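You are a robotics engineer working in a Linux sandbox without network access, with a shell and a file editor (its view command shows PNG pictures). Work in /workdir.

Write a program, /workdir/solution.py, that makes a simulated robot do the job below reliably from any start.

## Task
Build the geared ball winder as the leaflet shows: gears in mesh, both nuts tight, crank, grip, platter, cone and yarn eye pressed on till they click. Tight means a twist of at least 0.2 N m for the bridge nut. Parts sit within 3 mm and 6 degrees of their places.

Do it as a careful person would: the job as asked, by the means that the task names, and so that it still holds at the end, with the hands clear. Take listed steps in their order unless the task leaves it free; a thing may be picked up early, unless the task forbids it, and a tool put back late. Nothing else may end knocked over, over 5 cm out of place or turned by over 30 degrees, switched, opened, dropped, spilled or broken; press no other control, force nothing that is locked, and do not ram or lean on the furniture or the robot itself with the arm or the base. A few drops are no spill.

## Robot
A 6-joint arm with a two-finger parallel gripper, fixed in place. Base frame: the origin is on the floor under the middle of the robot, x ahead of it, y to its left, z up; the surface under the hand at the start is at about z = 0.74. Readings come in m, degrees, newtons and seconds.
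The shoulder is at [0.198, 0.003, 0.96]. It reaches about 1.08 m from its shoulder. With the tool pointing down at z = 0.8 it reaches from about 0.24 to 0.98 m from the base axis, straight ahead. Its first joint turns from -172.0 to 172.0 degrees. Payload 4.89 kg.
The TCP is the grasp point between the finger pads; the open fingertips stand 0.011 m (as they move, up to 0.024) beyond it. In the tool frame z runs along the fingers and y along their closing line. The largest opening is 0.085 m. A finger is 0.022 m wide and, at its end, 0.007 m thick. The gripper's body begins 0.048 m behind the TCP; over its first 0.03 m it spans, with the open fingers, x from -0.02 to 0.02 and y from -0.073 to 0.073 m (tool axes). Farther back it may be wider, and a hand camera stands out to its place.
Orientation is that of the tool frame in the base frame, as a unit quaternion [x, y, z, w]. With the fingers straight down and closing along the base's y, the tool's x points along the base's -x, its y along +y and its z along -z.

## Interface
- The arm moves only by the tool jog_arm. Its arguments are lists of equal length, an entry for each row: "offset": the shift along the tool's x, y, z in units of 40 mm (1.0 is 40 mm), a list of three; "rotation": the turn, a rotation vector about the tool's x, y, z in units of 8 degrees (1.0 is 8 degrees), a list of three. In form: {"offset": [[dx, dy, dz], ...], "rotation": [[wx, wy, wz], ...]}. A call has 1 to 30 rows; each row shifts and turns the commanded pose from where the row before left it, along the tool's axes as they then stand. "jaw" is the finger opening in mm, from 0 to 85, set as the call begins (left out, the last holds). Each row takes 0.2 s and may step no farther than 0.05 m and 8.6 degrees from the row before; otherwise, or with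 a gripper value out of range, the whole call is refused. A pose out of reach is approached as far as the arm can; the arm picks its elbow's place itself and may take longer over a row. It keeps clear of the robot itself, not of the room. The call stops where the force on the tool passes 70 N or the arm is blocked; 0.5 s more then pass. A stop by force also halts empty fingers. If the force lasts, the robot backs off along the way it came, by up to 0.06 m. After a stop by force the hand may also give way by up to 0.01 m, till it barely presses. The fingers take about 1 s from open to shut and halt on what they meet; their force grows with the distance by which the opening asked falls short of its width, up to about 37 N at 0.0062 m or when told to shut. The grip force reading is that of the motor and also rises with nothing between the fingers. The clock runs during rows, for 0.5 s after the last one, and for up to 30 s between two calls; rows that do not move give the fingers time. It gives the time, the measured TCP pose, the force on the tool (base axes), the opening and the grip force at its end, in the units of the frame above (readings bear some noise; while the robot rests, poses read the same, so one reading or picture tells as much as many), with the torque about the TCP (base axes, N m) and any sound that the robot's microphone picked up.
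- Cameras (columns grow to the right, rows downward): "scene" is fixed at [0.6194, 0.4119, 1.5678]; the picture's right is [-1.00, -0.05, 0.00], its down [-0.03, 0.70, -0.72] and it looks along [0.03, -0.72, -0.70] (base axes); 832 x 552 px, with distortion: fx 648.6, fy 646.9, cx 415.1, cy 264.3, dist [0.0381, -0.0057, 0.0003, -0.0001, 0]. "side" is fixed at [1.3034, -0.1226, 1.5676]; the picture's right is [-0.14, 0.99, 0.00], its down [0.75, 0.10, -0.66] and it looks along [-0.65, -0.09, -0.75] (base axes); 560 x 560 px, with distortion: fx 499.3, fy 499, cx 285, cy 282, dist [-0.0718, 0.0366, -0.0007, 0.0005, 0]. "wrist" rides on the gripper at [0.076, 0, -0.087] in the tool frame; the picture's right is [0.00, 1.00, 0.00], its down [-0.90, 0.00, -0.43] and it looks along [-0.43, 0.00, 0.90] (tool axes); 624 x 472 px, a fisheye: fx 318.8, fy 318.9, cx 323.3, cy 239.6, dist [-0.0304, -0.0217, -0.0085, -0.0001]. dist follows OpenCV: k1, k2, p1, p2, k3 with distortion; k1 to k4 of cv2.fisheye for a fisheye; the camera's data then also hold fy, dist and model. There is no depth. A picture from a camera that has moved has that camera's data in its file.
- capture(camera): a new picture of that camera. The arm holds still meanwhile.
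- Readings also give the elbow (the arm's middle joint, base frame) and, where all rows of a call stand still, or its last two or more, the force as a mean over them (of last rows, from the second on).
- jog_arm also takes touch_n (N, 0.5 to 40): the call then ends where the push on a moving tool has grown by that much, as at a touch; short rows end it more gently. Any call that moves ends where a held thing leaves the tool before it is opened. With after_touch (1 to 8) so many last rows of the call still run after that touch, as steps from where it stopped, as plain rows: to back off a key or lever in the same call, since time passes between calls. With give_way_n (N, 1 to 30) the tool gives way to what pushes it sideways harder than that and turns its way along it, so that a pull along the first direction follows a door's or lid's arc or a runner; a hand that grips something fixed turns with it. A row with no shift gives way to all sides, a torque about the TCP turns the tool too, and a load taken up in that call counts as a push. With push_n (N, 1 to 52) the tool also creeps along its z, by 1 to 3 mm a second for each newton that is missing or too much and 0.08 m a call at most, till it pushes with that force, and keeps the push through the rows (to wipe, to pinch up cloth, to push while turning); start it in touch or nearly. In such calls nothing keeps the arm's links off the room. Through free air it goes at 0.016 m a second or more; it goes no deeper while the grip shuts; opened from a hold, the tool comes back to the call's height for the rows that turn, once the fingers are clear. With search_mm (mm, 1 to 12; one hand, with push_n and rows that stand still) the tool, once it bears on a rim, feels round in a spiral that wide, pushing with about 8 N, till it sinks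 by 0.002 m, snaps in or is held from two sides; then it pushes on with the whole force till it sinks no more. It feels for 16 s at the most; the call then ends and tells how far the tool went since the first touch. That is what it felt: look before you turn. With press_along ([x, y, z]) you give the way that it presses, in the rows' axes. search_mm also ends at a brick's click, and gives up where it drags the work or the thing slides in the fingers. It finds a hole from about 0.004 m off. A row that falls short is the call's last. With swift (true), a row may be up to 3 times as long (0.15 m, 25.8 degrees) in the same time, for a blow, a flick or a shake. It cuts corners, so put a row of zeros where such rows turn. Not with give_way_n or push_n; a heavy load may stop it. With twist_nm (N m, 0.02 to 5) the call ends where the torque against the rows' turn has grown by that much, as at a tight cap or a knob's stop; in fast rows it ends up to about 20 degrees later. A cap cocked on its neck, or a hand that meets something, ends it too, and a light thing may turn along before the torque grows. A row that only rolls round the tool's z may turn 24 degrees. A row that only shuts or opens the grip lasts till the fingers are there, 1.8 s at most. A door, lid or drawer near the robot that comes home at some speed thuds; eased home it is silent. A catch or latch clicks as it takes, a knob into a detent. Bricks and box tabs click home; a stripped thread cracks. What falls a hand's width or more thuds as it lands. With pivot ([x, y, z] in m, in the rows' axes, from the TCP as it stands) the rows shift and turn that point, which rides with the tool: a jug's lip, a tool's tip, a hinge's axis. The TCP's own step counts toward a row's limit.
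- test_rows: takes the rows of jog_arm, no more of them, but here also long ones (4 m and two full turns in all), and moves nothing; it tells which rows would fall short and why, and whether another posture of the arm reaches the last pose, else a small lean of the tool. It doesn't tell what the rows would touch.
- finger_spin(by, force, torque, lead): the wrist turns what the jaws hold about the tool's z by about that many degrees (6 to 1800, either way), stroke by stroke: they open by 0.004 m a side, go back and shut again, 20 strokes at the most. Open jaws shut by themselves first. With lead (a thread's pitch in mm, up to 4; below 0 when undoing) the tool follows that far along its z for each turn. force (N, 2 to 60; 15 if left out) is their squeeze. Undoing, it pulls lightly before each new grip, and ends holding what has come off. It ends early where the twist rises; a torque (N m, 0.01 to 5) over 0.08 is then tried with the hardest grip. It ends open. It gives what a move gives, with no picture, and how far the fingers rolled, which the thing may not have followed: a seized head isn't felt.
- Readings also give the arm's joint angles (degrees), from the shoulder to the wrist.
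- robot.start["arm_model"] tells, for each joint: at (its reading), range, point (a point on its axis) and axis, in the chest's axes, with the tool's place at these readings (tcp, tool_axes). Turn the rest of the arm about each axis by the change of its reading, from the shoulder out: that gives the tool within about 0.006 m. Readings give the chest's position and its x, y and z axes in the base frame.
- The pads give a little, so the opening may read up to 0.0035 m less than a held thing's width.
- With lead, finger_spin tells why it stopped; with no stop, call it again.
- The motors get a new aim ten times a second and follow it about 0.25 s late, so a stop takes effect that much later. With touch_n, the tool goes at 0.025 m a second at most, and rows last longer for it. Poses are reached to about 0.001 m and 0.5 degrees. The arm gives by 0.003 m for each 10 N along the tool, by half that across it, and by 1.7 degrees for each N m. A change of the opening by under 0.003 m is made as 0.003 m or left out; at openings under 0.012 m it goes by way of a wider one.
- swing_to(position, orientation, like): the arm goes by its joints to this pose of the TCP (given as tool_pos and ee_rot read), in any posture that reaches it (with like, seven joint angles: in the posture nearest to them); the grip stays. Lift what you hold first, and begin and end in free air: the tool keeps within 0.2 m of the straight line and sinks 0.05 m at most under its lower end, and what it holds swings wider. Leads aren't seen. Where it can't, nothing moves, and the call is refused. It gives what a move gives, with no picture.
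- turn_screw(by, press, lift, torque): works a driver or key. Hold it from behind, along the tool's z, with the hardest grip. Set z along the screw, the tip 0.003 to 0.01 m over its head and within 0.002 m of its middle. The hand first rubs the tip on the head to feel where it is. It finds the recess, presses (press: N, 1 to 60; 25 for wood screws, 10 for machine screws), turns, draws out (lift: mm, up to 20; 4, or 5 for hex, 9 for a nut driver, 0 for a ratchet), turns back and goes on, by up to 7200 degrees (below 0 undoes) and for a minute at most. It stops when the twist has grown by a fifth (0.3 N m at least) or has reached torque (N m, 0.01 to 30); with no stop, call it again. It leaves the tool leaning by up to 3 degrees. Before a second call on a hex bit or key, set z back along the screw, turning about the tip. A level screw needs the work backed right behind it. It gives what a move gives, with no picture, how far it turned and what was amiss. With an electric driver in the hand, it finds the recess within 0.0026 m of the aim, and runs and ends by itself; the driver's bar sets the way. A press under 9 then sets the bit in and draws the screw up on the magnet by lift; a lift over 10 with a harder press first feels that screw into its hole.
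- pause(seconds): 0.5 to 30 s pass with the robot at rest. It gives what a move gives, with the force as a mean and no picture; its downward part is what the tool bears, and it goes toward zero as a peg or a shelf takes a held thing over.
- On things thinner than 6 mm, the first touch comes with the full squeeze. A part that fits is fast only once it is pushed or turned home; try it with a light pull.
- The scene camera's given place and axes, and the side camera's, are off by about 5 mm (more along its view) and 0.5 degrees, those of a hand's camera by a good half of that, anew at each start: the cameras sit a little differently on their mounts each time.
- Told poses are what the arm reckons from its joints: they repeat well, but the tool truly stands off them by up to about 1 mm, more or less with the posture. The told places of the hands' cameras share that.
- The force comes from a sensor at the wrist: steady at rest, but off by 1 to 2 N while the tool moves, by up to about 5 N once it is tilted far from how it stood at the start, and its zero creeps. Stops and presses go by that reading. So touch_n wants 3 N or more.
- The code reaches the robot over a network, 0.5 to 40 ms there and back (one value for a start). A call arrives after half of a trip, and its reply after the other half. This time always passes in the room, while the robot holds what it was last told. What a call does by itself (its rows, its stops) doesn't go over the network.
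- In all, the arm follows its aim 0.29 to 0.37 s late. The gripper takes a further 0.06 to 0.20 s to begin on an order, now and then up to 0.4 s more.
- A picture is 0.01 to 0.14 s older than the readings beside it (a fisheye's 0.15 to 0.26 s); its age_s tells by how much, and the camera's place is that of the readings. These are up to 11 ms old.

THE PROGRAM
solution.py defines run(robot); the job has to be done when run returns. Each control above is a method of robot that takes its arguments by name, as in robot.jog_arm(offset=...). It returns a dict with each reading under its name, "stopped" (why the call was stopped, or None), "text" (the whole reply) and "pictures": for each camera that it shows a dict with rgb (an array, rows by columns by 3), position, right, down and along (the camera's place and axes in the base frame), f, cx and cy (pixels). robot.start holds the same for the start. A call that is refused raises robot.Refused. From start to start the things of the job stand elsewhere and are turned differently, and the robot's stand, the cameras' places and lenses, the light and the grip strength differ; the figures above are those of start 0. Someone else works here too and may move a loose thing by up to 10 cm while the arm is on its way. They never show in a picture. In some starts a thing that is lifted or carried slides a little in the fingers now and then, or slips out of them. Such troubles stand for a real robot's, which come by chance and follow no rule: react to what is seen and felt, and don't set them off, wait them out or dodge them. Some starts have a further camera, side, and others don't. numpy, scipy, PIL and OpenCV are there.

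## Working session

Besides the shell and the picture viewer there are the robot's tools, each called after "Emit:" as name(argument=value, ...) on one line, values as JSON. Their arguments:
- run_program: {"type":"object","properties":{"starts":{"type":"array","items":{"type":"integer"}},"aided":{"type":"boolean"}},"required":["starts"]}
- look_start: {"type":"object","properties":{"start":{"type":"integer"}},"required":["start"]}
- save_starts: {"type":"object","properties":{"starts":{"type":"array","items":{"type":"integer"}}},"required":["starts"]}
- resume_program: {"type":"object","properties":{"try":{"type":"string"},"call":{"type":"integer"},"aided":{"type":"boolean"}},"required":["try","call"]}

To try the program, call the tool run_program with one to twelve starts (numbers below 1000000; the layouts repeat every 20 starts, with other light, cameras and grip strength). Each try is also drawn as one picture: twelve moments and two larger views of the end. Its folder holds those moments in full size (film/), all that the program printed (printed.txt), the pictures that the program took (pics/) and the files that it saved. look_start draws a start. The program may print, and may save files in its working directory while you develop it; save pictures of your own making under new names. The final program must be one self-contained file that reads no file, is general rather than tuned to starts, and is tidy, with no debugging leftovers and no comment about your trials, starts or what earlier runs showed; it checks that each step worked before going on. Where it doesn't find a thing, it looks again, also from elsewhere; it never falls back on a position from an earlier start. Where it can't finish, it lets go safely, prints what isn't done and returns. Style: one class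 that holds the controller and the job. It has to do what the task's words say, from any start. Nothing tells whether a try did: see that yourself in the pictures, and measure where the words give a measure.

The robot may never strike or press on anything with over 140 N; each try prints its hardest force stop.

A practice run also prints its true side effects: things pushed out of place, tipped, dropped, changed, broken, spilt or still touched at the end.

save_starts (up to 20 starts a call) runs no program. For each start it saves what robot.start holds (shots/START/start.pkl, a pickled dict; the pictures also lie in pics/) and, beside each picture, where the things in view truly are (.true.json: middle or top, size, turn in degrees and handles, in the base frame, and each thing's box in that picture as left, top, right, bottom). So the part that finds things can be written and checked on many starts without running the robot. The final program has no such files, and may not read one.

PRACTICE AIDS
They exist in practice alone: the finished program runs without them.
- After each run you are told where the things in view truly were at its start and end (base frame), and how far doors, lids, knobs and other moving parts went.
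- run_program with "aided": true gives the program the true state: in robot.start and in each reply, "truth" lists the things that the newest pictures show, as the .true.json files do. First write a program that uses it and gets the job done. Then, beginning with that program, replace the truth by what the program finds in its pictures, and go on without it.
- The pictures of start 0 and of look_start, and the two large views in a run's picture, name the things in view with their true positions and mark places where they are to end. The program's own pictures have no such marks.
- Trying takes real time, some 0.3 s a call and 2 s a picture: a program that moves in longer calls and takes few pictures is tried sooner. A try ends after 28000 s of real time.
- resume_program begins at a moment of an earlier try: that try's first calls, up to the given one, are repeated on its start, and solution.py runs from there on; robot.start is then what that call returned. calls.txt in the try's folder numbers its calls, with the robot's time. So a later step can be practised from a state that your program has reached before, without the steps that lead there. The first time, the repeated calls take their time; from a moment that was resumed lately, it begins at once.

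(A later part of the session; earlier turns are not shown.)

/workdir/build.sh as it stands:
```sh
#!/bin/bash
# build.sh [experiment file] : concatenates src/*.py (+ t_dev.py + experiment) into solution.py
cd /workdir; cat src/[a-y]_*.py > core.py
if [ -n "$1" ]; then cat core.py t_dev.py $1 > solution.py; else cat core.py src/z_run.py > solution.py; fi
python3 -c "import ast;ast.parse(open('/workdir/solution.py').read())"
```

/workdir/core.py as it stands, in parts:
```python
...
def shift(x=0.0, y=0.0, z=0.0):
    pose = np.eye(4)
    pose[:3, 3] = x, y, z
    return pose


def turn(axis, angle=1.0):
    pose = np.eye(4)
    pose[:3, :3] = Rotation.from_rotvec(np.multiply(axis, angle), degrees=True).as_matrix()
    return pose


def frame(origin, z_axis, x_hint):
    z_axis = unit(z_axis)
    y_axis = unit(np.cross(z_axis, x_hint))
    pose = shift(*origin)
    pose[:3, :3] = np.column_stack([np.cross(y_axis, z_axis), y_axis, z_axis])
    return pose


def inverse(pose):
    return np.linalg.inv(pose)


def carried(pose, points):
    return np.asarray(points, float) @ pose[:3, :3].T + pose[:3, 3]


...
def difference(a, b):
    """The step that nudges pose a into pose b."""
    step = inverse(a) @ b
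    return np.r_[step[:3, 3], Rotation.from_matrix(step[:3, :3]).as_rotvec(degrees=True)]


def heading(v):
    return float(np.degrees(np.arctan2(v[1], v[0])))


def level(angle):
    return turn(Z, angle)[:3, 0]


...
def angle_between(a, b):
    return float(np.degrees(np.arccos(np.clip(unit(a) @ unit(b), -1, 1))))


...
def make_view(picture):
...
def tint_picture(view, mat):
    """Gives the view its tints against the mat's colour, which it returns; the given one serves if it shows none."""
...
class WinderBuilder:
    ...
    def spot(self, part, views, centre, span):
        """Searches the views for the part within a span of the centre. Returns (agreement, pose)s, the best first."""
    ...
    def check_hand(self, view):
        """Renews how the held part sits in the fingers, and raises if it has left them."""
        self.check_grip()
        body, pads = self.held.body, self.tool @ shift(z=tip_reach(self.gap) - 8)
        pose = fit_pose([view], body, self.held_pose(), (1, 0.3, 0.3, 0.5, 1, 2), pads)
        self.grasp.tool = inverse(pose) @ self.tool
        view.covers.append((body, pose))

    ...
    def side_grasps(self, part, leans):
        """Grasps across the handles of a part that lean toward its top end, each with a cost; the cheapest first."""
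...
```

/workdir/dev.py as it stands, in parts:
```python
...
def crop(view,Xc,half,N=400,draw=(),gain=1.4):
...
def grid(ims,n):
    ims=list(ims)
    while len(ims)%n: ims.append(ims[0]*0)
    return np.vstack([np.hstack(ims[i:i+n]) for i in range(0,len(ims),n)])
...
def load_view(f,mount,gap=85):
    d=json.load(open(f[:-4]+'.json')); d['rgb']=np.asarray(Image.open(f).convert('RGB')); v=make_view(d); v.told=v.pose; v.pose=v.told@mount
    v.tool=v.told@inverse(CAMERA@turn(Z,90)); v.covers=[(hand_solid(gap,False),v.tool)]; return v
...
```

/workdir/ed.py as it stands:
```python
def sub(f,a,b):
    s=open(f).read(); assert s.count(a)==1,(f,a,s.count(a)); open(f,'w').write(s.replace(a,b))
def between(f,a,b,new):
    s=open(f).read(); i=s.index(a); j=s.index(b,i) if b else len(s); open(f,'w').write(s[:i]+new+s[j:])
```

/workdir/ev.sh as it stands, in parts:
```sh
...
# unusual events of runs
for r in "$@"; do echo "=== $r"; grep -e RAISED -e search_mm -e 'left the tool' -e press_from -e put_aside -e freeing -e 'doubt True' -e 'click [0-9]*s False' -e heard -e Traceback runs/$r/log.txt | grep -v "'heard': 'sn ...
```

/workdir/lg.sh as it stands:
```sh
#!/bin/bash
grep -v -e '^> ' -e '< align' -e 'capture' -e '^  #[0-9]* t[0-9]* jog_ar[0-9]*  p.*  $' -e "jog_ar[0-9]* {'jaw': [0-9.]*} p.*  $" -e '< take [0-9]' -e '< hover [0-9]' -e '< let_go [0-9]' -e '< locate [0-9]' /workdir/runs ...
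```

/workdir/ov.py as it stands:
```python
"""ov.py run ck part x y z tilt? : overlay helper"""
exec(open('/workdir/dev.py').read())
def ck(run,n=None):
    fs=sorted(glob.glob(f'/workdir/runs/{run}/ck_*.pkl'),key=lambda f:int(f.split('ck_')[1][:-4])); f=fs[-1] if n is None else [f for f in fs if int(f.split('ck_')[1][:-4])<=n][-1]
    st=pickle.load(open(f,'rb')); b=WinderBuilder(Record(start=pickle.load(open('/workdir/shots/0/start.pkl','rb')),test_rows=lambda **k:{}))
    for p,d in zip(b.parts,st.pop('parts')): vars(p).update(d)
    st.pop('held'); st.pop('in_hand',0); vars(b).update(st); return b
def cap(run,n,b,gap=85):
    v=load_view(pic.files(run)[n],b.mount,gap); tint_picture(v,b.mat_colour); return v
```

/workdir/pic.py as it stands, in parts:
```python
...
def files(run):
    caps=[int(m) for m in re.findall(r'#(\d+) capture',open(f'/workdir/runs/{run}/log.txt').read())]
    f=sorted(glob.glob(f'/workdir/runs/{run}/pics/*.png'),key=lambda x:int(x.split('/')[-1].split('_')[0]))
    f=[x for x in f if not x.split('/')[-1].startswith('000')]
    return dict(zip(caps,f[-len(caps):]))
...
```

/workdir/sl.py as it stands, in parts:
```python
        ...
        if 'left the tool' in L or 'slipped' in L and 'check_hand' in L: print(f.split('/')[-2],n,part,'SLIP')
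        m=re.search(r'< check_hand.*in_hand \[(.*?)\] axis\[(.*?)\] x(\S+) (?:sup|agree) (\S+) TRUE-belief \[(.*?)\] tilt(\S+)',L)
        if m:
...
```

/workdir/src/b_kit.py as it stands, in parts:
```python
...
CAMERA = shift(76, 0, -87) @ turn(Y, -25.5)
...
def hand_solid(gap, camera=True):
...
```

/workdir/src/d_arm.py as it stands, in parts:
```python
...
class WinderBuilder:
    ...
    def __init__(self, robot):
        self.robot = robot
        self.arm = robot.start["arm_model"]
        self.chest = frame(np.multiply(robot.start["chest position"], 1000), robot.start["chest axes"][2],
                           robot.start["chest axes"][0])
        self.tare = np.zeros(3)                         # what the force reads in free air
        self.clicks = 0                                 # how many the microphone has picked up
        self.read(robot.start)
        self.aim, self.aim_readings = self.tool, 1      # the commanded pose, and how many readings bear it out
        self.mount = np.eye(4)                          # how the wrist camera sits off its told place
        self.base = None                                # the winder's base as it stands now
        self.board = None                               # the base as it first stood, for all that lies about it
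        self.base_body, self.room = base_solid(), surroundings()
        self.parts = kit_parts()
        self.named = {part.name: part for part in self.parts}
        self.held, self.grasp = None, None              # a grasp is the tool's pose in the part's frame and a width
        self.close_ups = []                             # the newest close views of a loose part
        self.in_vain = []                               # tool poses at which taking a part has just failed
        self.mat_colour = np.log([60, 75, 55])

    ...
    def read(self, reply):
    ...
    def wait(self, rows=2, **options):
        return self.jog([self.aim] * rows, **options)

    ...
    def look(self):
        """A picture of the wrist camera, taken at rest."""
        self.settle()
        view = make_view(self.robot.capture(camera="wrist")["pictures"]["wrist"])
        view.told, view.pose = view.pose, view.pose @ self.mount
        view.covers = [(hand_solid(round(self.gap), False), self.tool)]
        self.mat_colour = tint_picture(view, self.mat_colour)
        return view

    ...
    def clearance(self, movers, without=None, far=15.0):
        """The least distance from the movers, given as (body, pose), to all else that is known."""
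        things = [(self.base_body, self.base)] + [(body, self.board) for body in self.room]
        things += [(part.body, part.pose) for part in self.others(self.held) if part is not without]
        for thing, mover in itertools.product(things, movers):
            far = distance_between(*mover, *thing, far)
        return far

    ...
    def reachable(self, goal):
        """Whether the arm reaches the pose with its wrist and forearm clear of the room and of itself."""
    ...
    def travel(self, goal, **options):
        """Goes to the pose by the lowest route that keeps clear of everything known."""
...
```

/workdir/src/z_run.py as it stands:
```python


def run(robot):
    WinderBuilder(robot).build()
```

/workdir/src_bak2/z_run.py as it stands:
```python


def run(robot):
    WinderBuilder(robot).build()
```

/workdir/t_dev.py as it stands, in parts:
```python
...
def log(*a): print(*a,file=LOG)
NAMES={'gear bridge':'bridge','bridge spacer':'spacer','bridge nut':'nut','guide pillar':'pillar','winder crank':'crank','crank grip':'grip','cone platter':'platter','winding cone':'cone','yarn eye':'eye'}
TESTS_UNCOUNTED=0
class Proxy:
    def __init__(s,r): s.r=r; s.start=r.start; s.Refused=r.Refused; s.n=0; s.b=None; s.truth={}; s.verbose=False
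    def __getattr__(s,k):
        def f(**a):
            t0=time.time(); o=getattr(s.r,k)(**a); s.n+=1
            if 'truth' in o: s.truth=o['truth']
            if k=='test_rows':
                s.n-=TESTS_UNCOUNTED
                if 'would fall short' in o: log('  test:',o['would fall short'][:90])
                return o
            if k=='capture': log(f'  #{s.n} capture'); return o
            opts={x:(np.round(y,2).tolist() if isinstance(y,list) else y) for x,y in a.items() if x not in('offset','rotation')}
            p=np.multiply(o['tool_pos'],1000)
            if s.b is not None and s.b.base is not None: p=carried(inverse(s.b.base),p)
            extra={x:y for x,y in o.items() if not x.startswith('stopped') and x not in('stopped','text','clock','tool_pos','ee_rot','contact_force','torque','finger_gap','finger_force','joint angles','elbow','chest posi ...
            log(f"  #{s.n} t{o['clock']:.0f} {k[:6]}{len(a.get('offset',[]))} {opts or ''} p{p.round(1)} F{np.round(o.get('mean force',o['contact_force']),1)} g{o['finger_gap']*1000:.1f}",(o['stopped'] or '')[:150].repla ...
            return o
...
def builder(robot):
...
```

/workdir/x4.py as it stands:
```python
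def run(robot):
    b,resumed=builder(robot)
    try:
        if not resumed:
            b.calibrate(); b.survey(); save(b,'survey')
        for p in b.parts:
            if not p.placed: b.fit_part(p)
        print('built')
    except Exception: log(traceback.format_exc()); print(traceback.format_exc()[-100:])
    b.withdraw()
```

```bash
cd /workdir && s() { ./lg.sh $1 ${4:-165} | awk -v a=$2 -v b=$3 '/^  #/{n=substr($1,2)+0} n>=a&&n<=b' | sed "s/'press_along': [^]]*]//; s/TRUE-belief/T-b/; s/jog_ar/j/; s/ z\[0.*\]//"; }; declare -f s > s.sh; s 022_start16 164 180; echo; s 022_start20 108 120; echo; s 022_start17 420 446; echo; s 020_start5 315 323 | grep check_hand
```

```text
  #165 t250 j4 {'touch_n': 8} p[-370.    53.8   28.3] F[ 0.5  0.2 -1.7] g54.0   
< check_hand 0s in_hand [29.44 -0.19 22.5 ] axis[-0.  0. -1.] x90.1 sup 0.97 T-b [-0.1  0.3  1.1] tilt0 yaw0 
< check_hand 0s in_hand [29.6  -0.27 22.21] axis[ 0.  0. -1.] x90.3 sup 0.89 T-b [-0.7  1.1  1.4] tilt0 yaw0 
  #172 t259 j13 {'touch_n': 6} p[ 9.9 30.1 44.5] F[-0.3  0.1  0.6] g54.0 TOUCH11  
  #173 t263 j7 {'push_n': 9, , 'search_mm': 3} p[ 9.4 30.5 38.3] F[-0.2  0.8  5.9] g54.0 stopped in row 7: it sank and bears aga
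  #175 t265 j3 {'touch_n': 6} p[ 9.5 30.3 38.2] F[-0.3  1.1  1. ] g54.0 TOUCH3  
  #176 t282 j7 {'push_n': 9, , 'search_mm': 3} p[ 6.8 31.3 35.8] F[-1.3  0.1  6. ] g54.3  {'the tool went since the first touch
  #178 t284 j1 {'touch_n': 6} p[ 6.3 31.5 35.6] F[-4.6 -3.5  4. ] g54.3   
< insert 37s over -1.0 [ 8.52  1.85 13.58] tilt0.9 yaw-177.2 
< check_seat 1s doubt False off [-0.3  0.1 -0.4] turned 0.7 [ 9.5   0.07 14.19] tilt0.3 yaw-179.3 T-b [-0.3  1.   1.5] tilt0 yaw2 sup 0.89 0.
== checkpoint 182 bridge
< fit_part 51s  
< top_grasp 0s 43 

  #108 t168 j10 {'touch_n': 7} p[-199.5  -55.3    2.4] F[-0.3  0.3  0.7] g68.3   
< close_on 5s  sup 0.87
  #110 t172 j4 {'touch_n': 8} p[-200.3  -54.8   23.1] F[-0.4 -0.3 -0.3] g52.0   
< check_hand 0s in_hand [-0.52  1.23 23.59] axis[ 0.01  0.01 -1.  ] x168.9 sup 0.87 T-b [ 0.8 -2.6  1. ] tilt0 yaw0 
< check_hand 0s in_hand [-1.53  1.63 23.53] axis[ 0.01  0.   -1.  ] x168.9 sup 0.84 T-b [-0.2 -2.3  0.2] tilt0 yaw34 
  #117 t180 j12 {'touch_n': 6} p[11.6  1.3 43.7] F[ 0.   0.3 -0.5] g52.0 TOUCH5  
  #118 t187 j7 {'push_n': 9, , 'search_mm': 3} p[11.7  0.1 25.4] F[-0.   1.4  6.5] g52.0 stopped in row 7: it sank and bears ag
  #120 t189 j2 {'touch_n': 6} p[11.5  0.3 25.5] F[-0.6  0.7  3.3] g52.0   
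< insert 12s over 0.2 [ 9.45 -0.44  1.98] tilt0.8 yaw169.1 
< check_seat 2s doubt False off [-0.2 -0.3 -0.1] turned 0.3 [ 9.7  -0.31  1.68] tilt0.3 yaw169.0 T-b [ 0.4 -2.6  0.7] tilt0 yaw34 sup 0.75 0.
== checkpoint 124 middle gear
< fit_part 26s  
< top_grasp 0s 34 

  #443 t934 j10 {'touch_n': 7} p[400.4  67.5  49. ] F[-0.2 -1.   0.3] g28.4   
< close_on 7s  sup 0.55
  #445 t938 j6 {'touch_n': 8} p[400.5  67.7  78.8] F[ 0.3 -0.1 -1. ] g11.9   
< check_hand 0s in_hand [ 0.05 -0.04 69.84] axis[-0.01 -0.   -1.  ] x134.9 sup 0.69 T-b [-0.1  0.9  2.5] tilt0 yaw0 
< check_hand 0s in_hand [-0.29 -0.12 69.92] axis[-0.01  0.   -1.  ] x135.5 sup 0.66 T-b [-1.3  1.1  3.1] tilt0 yaw15 

< check_hand 0s in_hand [ 9.7  -0.22 83.33] axis[-0.01  0.   -1.  ] x-179.8 sup 0.84 T-b [-0.9  0.2  0.4] tilt0 yaw171 
< check_hand 0s in_hand [11.91  0.06 83.65] axis[-0.01 -0.   -1.  ] x179.8 sup 0.86 T-b [-1.2 -0.2  1.1] tilt0 yaw0 
< check_hand 0s in_hand [11.65  0.33 83.71] axis[-0.01 -0.   -1.  ] x180.0 sup 0.87 T-b [-1.1 -0.5  0.2] tilt1 yaw-1 
```

```bash
cd /workdir && cat > d15.py <<'E'
exec(open('/workdir/ov.py').read())
run=sys.argv[1]; b=ck(run); F=pic.files(run); L=open(f'runs/{run}/log.txt').read().split('\n')
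print('mount',difference(np.eye(4),b.mount))
A={int(l.split()[0]):l.split() for l in open(f'runs/{run}/aim.txt')}
for i,l in enumerate(L):
    m=re.match(r'< check_hand.*in_hand \[(.*?)\] axis\[.*?\] x(\S+) sup (\S+) TRUE-belief \[(.*?)\]',l)
    if m:
        c=max(j for j in range(i) if 'capture' in L[j]); n=int(L[c].split()[0][1:]); v=load_view(F[n],b.mount)
        part=[x for x in L[:i] if x.startswith('> take')][-1][7:]
        if len(sys.argv)>2 and part.split()[0] not in sys.argv[2:]: continue
        p=np.array([float(x) for x in re.search(r'p\[(.*?)\]',L[c-1])[1].split()])
        print(n,part[:6],'hand',np.array([float(x) for x in m[1].split()]).round(1),'toolx',round(heading(v.tool[:3,0])),'cam-tool',(carried(inverse(b.base),v.tool[:3,3])-p).round(1),'T-b',m[4],m[3])
E
python3 d15.py 022_start20 large small middle spacer nut cone| head -24
```

```text
mount [ 1.32 -0.34  3.18 -0.04  0.07 -0.45]
76 large  hand [-0.1  1.4 38.8] toolx 171 cam-tool [-0.6 -2.5 -0.3] T-b  0.4 -2.   0.3 0.82
79 large  hand [-0.1  1.6 38.7] toolx 162 cam-tool [-0.6 -1.9  0.1] T-b -0.4 -2.7  1.1 0.82
94 small  hand [-0.6  1.5 38.1] toolx -173 cam-tool [-0.2 -2.7 -0.2] T-b -0.1 -2.   0.7 0.69
97 small  hand [-0.1  1.4 38.2] toolx 150 cam-tool [-0.8 -1.2 -0.1] T-b -0.7 -1.7  0.2 0.72
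112 middle hand [-0.5  1.2 23.6] toolx 169 cam-tool [ 0.1 -2.1 -0.6] T-b  0.8 -2.6  1.  0.87
115 middle hand [-1.5  1.6 23.5] toolx -157 cam-tool [-0.1 -1.3 -0.1] T-b -0.2 -2.3  0.2 0.84
133 spacer hand [-0.5  0.9 28.7] toolx 178 cam-tool [-0.  -2.  -0.3] T-b  0.4 -1.5  0.9 0.66
136 spacer hand [ 0.4  0.9 28.8] toolx 150 cam-tool [-0.4 -1.8 -0.3] T-b -0.7 -2.2  0.3 0.67
151 spacer hand [-0.   0.5 28.8] toolx 166 cam-tool [-0.3 -1.6 -0.2] T-b  0.5 -1.2  0.  0.60
154 spacer hand [ 0.3  0.6 28.9] toolx 150 cam-tool [-0.6 -1.5 -0.1] T-b -0.3 -1.2  0.5 0.56
187 nut hand [-0.2  1.2 29.4] toolx 155 cam-tool [-0.1 -1.1 -0.2] T-b -0.3 -1.7  0.7 0.78
190 nut hand [-0.4  1.5 29.4] toolx 167 cam-tool [-1.  -1.4 -0.1] T-b  0.3 -2.2  0.8 0.74
209 nut hand [ 0.6  0.1 29.4] toolx 164 cam-tool [-1.  -2.1  0.1] T-b  0.9 -1.3  0.6 0.25
212 nut hand [ 0.6  1.2 29.5] toolx 165 cam-tool [-0.3 -1.4 -0.4] T-b -0.  -2.   0.3 0.77
302 cone hand [-12.7  -0.8   9.4] toolx -6 cam-tool [-0.1 -0.3 -0.3] T-b -0.5 -1.2  0.3 0.88
305 cone hand [-11.    1.    9.4] toolx 144 cam-tool [-0.3 -1.3 -0.4] T-b  0.5 -1.8 -0.  0.87
335 cone hand [14.6 -1.  27.8] toolx -37 cam-tool [-0.4 -0.4  0. ] T-b  0.  -1.7 -0.2 0.88
340 cone hand [15.7 -0.3 28. ] toolx 103 cam-tool [-0.1 -0.9 -0.4] T-b  0.3 -0.6  0.7 0.77
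366 cone hand [-10.   -0.2  83.6] toolx 89 cam-tool [-0.3 -1.2 -0.3] T-b  0.4 -1.4  1.  0.91
369 cone hand [-12.1   1.   83.6] toolx -136 cam-tool [-0.1 -0.7 -0.2] T-b  0.  -1.8  1.2 0.82
372 cone hand [-12.    1.   83.8] toolx -137 cam-tool [-0.2 -1.1 -0.2] T-b  0.1 -1.8  1.1 0.79
```

```bash
cd /workdir && cat > x7.py <<'E'
def run(robot):
    b,resumed=builder(robot)
    b.base=b.board=shift(679,-318,768.8)@turn(Z,-135)
    for k,(x,y,a) in enumerate([(0,0,0),(0,0,90),(0,0,170),(0,0,-90),(-300,-50,0),(-300,-50,170),(300,-50,0),(300,-50,170),(300,-50,-90)]):
        p=carried(b.base,(x,y,160)); b.travel(frame(p,-Z,level(heading(-p)+a*0.95))); t0=b.tool.copy(); b.wait(1); t1=b.tool.copy()
        r=robot.capture(camera='wrist'); v=make_view(r['pictures']['wrist'])
        if 'tool_pos' in r: b.read(r)
        t2=b.tool.copy(); b.wait(5)
        log('*',k,'0>1',difference(t0,t1),'1>cap',difference(t1,t2),'cap>later',difference(t2,b.tool)[:3],'cam',difference(t2@CAMERA@turn(Z,90),v.pose))
E
./build.sh x7.py
```

```text
(no output)
```

Emit:
run_program(starts=[20], aided=true)

```text
start 20: the program crashed; ended at 53 s after 30 calls; force stops 0; side effects: none; picture: runs/023_start20/film.png
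truly, at the start (base frame, m): large gear middle [0.892, -0.159, 0.766], turned -42.0 degrees; middle gear middle [0.781, -0.138, 0.754], turned -135.0 degrees; small gear middle [0.841, -0.012, 0.766], turned -158.0 degrees; gear bridge middle [0.958, -0.074, 0.76], turned -135.0 degrees; bridge spacer middle [0.718, -0.12, 0.755], turned 67.0 degrees; bridge spacer middle [0.622, -0.213, 0.755], turned 172.0 degrees; guide pillar middle [0.442, -0.647, 0.792], turned -135.0 degrees; bridge nut middle [0.535, -0.231, 0.756], turned 94.0 degrees; bridge nut middle [0.809, -0.212, 0.756], turned 42.0 degrees; winder crank middle [0.397, -0.616, 0.761], turned 24.0 degrees; crank grip middle [0.45, -0.523, 0.76], turned 41.0 degrees; cone platter middle [0.537, -0.596, 0.758], turned 121.0 degrees; winding cone middle [0.242, -0.705, 0.759], turned 40.0 degrees; yarn eye middle [0.409, -0.403, 0.756], turned -113.0 degrees; ball winder kit board middle [0.647, -0.286, 0.753], turned -135.0 degrees; ball winder base middle [0.679, -0.318, 0.777], turned -135.0 degrees
truly, at the end (base frame, m): large gear middle [0.892, -0.159, 0.766], turned -42.0 degrees; middle gear middle [0.781, -0.138, 0.754], turned -135.0 degrees; small gear middle [0.841, -0.012, 0.766], turned -158.0 degrees; gear bridge middle [0.958, -0.074, 0.76], turned -135.0 degrees; bridge spacer middle [0.718, -0.12, 0.755], turned 67.0 degrees; bridge spacer middle [0.622, -0.213, 0.755], turned 172.0 degrees; guide pillar middle [0.442, -0.647, 0.792], turned -135.0 degrees; bridge nut middle [0.535, -0.231, 0.756], turned 94.0 degrees; bridge nut middle [0.809, -0.212, 0.756], turned 42.0 degrees; winder crank middle [0.397, -0.616, 0.761], turned 24.0 degrees; crank grip middle [0.45, -0.523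, 0.76], turned 41.0 degrees; cone platter middle [0.537, -0.596, 0.758], turned 121.0 degrees; winding cone middle [0.242, -0.705, 0.759], turned 40.0 degrees; yarn eye middle [0.409, -0.403, 0.756], turned -113.0 degrees; ball winder base middle [0.679, -0.318, 0.777], turned -135.0 degrees; ball winder kit board middle [0.647, -0.286, 0.753], turned -135.0 degrees
Traceback (most recent call last):
  File "solution.py", line 1617, in run
    p=carried(b.base,(x,y,160)); b.travel(frame(p,-Z,level(heading(-p)+a*0.95))); t0=b.tool.copy(); b.wait(1); t1=b.tool.copy()
                                 ~~~~~~~~^^^^^^^^^^^^^^^^^^^^^^^^^^^^^^^^^^^^^^^
  File "solution.py", line 792, in travel
    raise RuntimeError("no clear way leads there")
RuntimeError: no clear way leads there
```

```bash
cd /workdir && grep '^\*' runs/023_start20/log.txt | sed 's/  */ /g'
```

```text
* 0 0>1 [ 0.08 0.4 0. 0.22 -0.05 -0. ] 1>cap [ 0. -0. 0. -0. 0. 0.] cap>later [ 0. -0. 0.] cam [ 0.99 -1.26 -0.24 0.1 0.11 0.08]
* 1 0>1 [ 0.05 0.09 -0. -0. 0. 0.16] 1>cap [ 0. -0. 0. 0. -0. -0.] cap>later [ 0. -0. 0.] cam [ 0.97 0.28 0.55 -0.15 0.03 0.03]
* 2 0>1 [-0. 0. 0. 0.11 -0.04 -0. ] 1>cap [ 0. 0. 0. -0. -0. 0.] cap>later [0. 0. 0.] cam [-0.72 0.62 0.35 -0.03 -0.06 0.12]
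* 3 0>1 [-0. 0. 0. 0. 0. 0.] 1>cap [-0. 0. 0. 0. 0. 0.] cap>later [-0. 0. 0.] cam [-0.68 -1.31 -0.51 0.09 -0.03 -0.04]
* 4 0>1 [-0.02 -0.2 0.1 -0.12 -0.11 0.11] 1>cap [0. 0. 0. 0. 0. 0.] cap>later [0. 0. 0.] cam [ 1. -0.73 -0.19 0.04 0.1 0.03]
* 5 0>1 [ 0. 0. 0. 0. 0. -0.] 1>cap [ 0. 0. 0. 0. 0. -0.] cap>later [0. 0. 0.] cam [-0.79 0.13 0.37 -0.04 -0.09 0.07]
* 6 0>1 [ 0.08 0.07 0.1 0. -0. 0. ] 1>cap [ 0. -0. 0. 0. -0. 0.] cap>later [ 0. -0. 0.] cam [ 0.57 -1.23 -0.41 0.07 0.08 0.07]
```

```bash
cd /workdir && python3 - <<'E'
exec(open('/workdir/ed.py').read())
f='src/d_arm.py'
sub(f,'''        self.mount = np.eye(4)                          # how the wrist camera sits off its told place
''','''        self.camera = inverse(self.tool) @ make_view(robot.start["pictures"]["wrist"]).pose
        self.mount = np.eye(4)                          # how the wrist camera sits off that told place on the hand
''')
sub(f,'view.told, view.pose = view.pose, view.pose @ self.mount','view.told = self.tool @ self.camera\n        view.pose = view.told @ self.mount')
sub('t_dev.py',"if k=='capture': log(f'  #{s.n} capture'); return o","if k=='capture': log(f'  #{s.n} capture'); print(s.n,s.b.gap,*s.b.tool.ravel().round(6),file=TOOLS); return o")
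sub('t_dev.py',"TESTS_UNCOUNTED=0\n","TESTS_UNCOUNTED=0; TOOLS=open('tools.txt','w',buffering=1)\n")
between('ov.py','def cap(',None,'''def cap(run,n,b,gap=85):
    v=load_view(pic.files(run)[n],b.mount,gap); tint_picture(v,b.mat_colour)
    if os.path.exists(f'/workdir/runs/{run}/tools.txt'):
        r=[l.split() for l in open(f'/workdir/runs/{run}/tools.txt') if l.split()[0]==str(n)][0]
        v.tool=np.array(r[2:],float).reshape(4,4); v.told=v.tool@b.camera; v.pose=v.told@b.mount; v.covers=[(hand_solid(round(float(r[1])),False),v.tool)]
    return v
def caps_before(run,text,k=2,last=True):
    L=open(f'/workdir/runs/{run}/log.txt').read(); i=L.rindex(text) if last else L.index(text)
    return [int(x) for x in re.findall(r'#(\\d+) capture',L[:i])][-k:]
''')
E
./build.sh x4.py; cat > d16.py <<'E'
exec(open('/workdir/ov.py').read())
run='022_start18'; b=ck(run); p=b.named['eye']; cs=caps_before(run,'< confirm',2,True); V=[cap(run,n,b) for n in cs]; b.close_ups=V
p.toppled=True; s,p.pose=b.spot(p,V,carried(b.base,(454,14,-20)),(60,60))[0]; print(s,(inverse(b.base)@p.pose).round(2))
cv2.imwrite('v/a.png',grid([crop(v,carried(p.pose,p.body.middle),45,400,[(p.body,p.pose),(b.room[0],b.board)]) for v in V],2))
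G=b.side_grasps(p,(0,15,-15,30,-30,45,-45)); print(len(G))
for g in G[:12]:
    t=p.pose@g.tool; print(g.width,round(g.cost,1),round(angle_between(t[:3,2],-Z)),[round(b.clearance([(hand_solid(g.width+s),shift(z=z)@t)],p,9),1) for s,z in((7,3),(0,2))],b.reachable(t))
E
python3 d16.py
```

```text
0.8375278095770319 [[ -0.98   0.21   0.06 454.43]
 [  0.1    0.18   0.98  14.2 ]
 [  0.19   0.96  -0.2  -17.5 ]
 [  0.     0.     0.     1.  ]]
180
19 5.0 0 [np.float64(-3.3), np.float64(-2.8)] True
19 5.0 0 [np.float64(-3.3), np.float64(-2.8)] True
18 5.4 0 [np.float64(-3.4), np.float64(-2.4)] True
18 5.4 0 [np.float64(-3.4), np.float64(-2.4)] True
18 5.4 0 [np.float64(-0.9), np.float64(-2.2)] True
18 5.4 0 [np.float64(-0.9), np.float64(-2.2)] True
19 5.8 0 [np.float64(-0.8), np.float64(-2.2)] True
19 5.8 0 [np.float64(-0.8), np.float64(-2.2)] True
18 5.9 0 [np.float64(-3.4), np.float64(-2.5)] True
18 5.9 0 [np.float64(-3.4), np.float64(-2.5)] True
18 5.9 0 [np.float64(-0.9), np.float64(-2.2)] True
18 5.9 0 [np.float64(-0.9), np.float64(-2.2)] True
```

View /workdir/v/a.png

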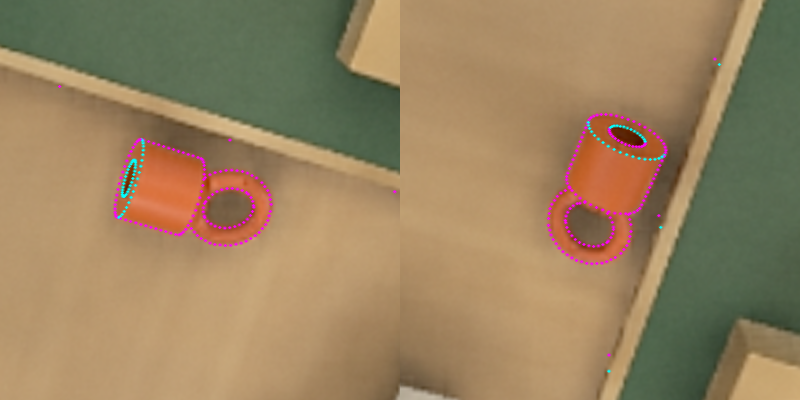

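```bash
cd /workdir && ls && wc -l src/*.py
```

```text
__pycache__
build.sh
core.py
d1.py
d10.py
d11.py
d12.py
d13.py
d14.py
d15.py
d16.py
d2.py
d3.py
d4.py
d5.py
d6.py
d7.py
d8.py
d9.py
det.pkl
dev.py
ed.py
ev.sh
h1.py
lg.sh
lib.py
m1.py
m2.py
m3.py
mount15.pkl
mount15b.pkl
ov.py
pic.py
pics
resume.txt
runs
s.sh
shots
sl.py
solution.py
src
src_bak1
src_bak2
start0
t_dev.py
t_survey.py
v
x1.py
x2.py
x3.py
x4.py
x5.py
x6.py
x7.py
  297 src/a_geom.py
  133 src/b_kit.py
  163 src/c_see.py
  332 src/d_arm.py
  150 src/e_find.py
  108 src/f_grasp.py
  145 src/g_place.py
   99 src/h_turn.py
  104 src/i_job.py
    4 src/z_run.py
 1535 total
```

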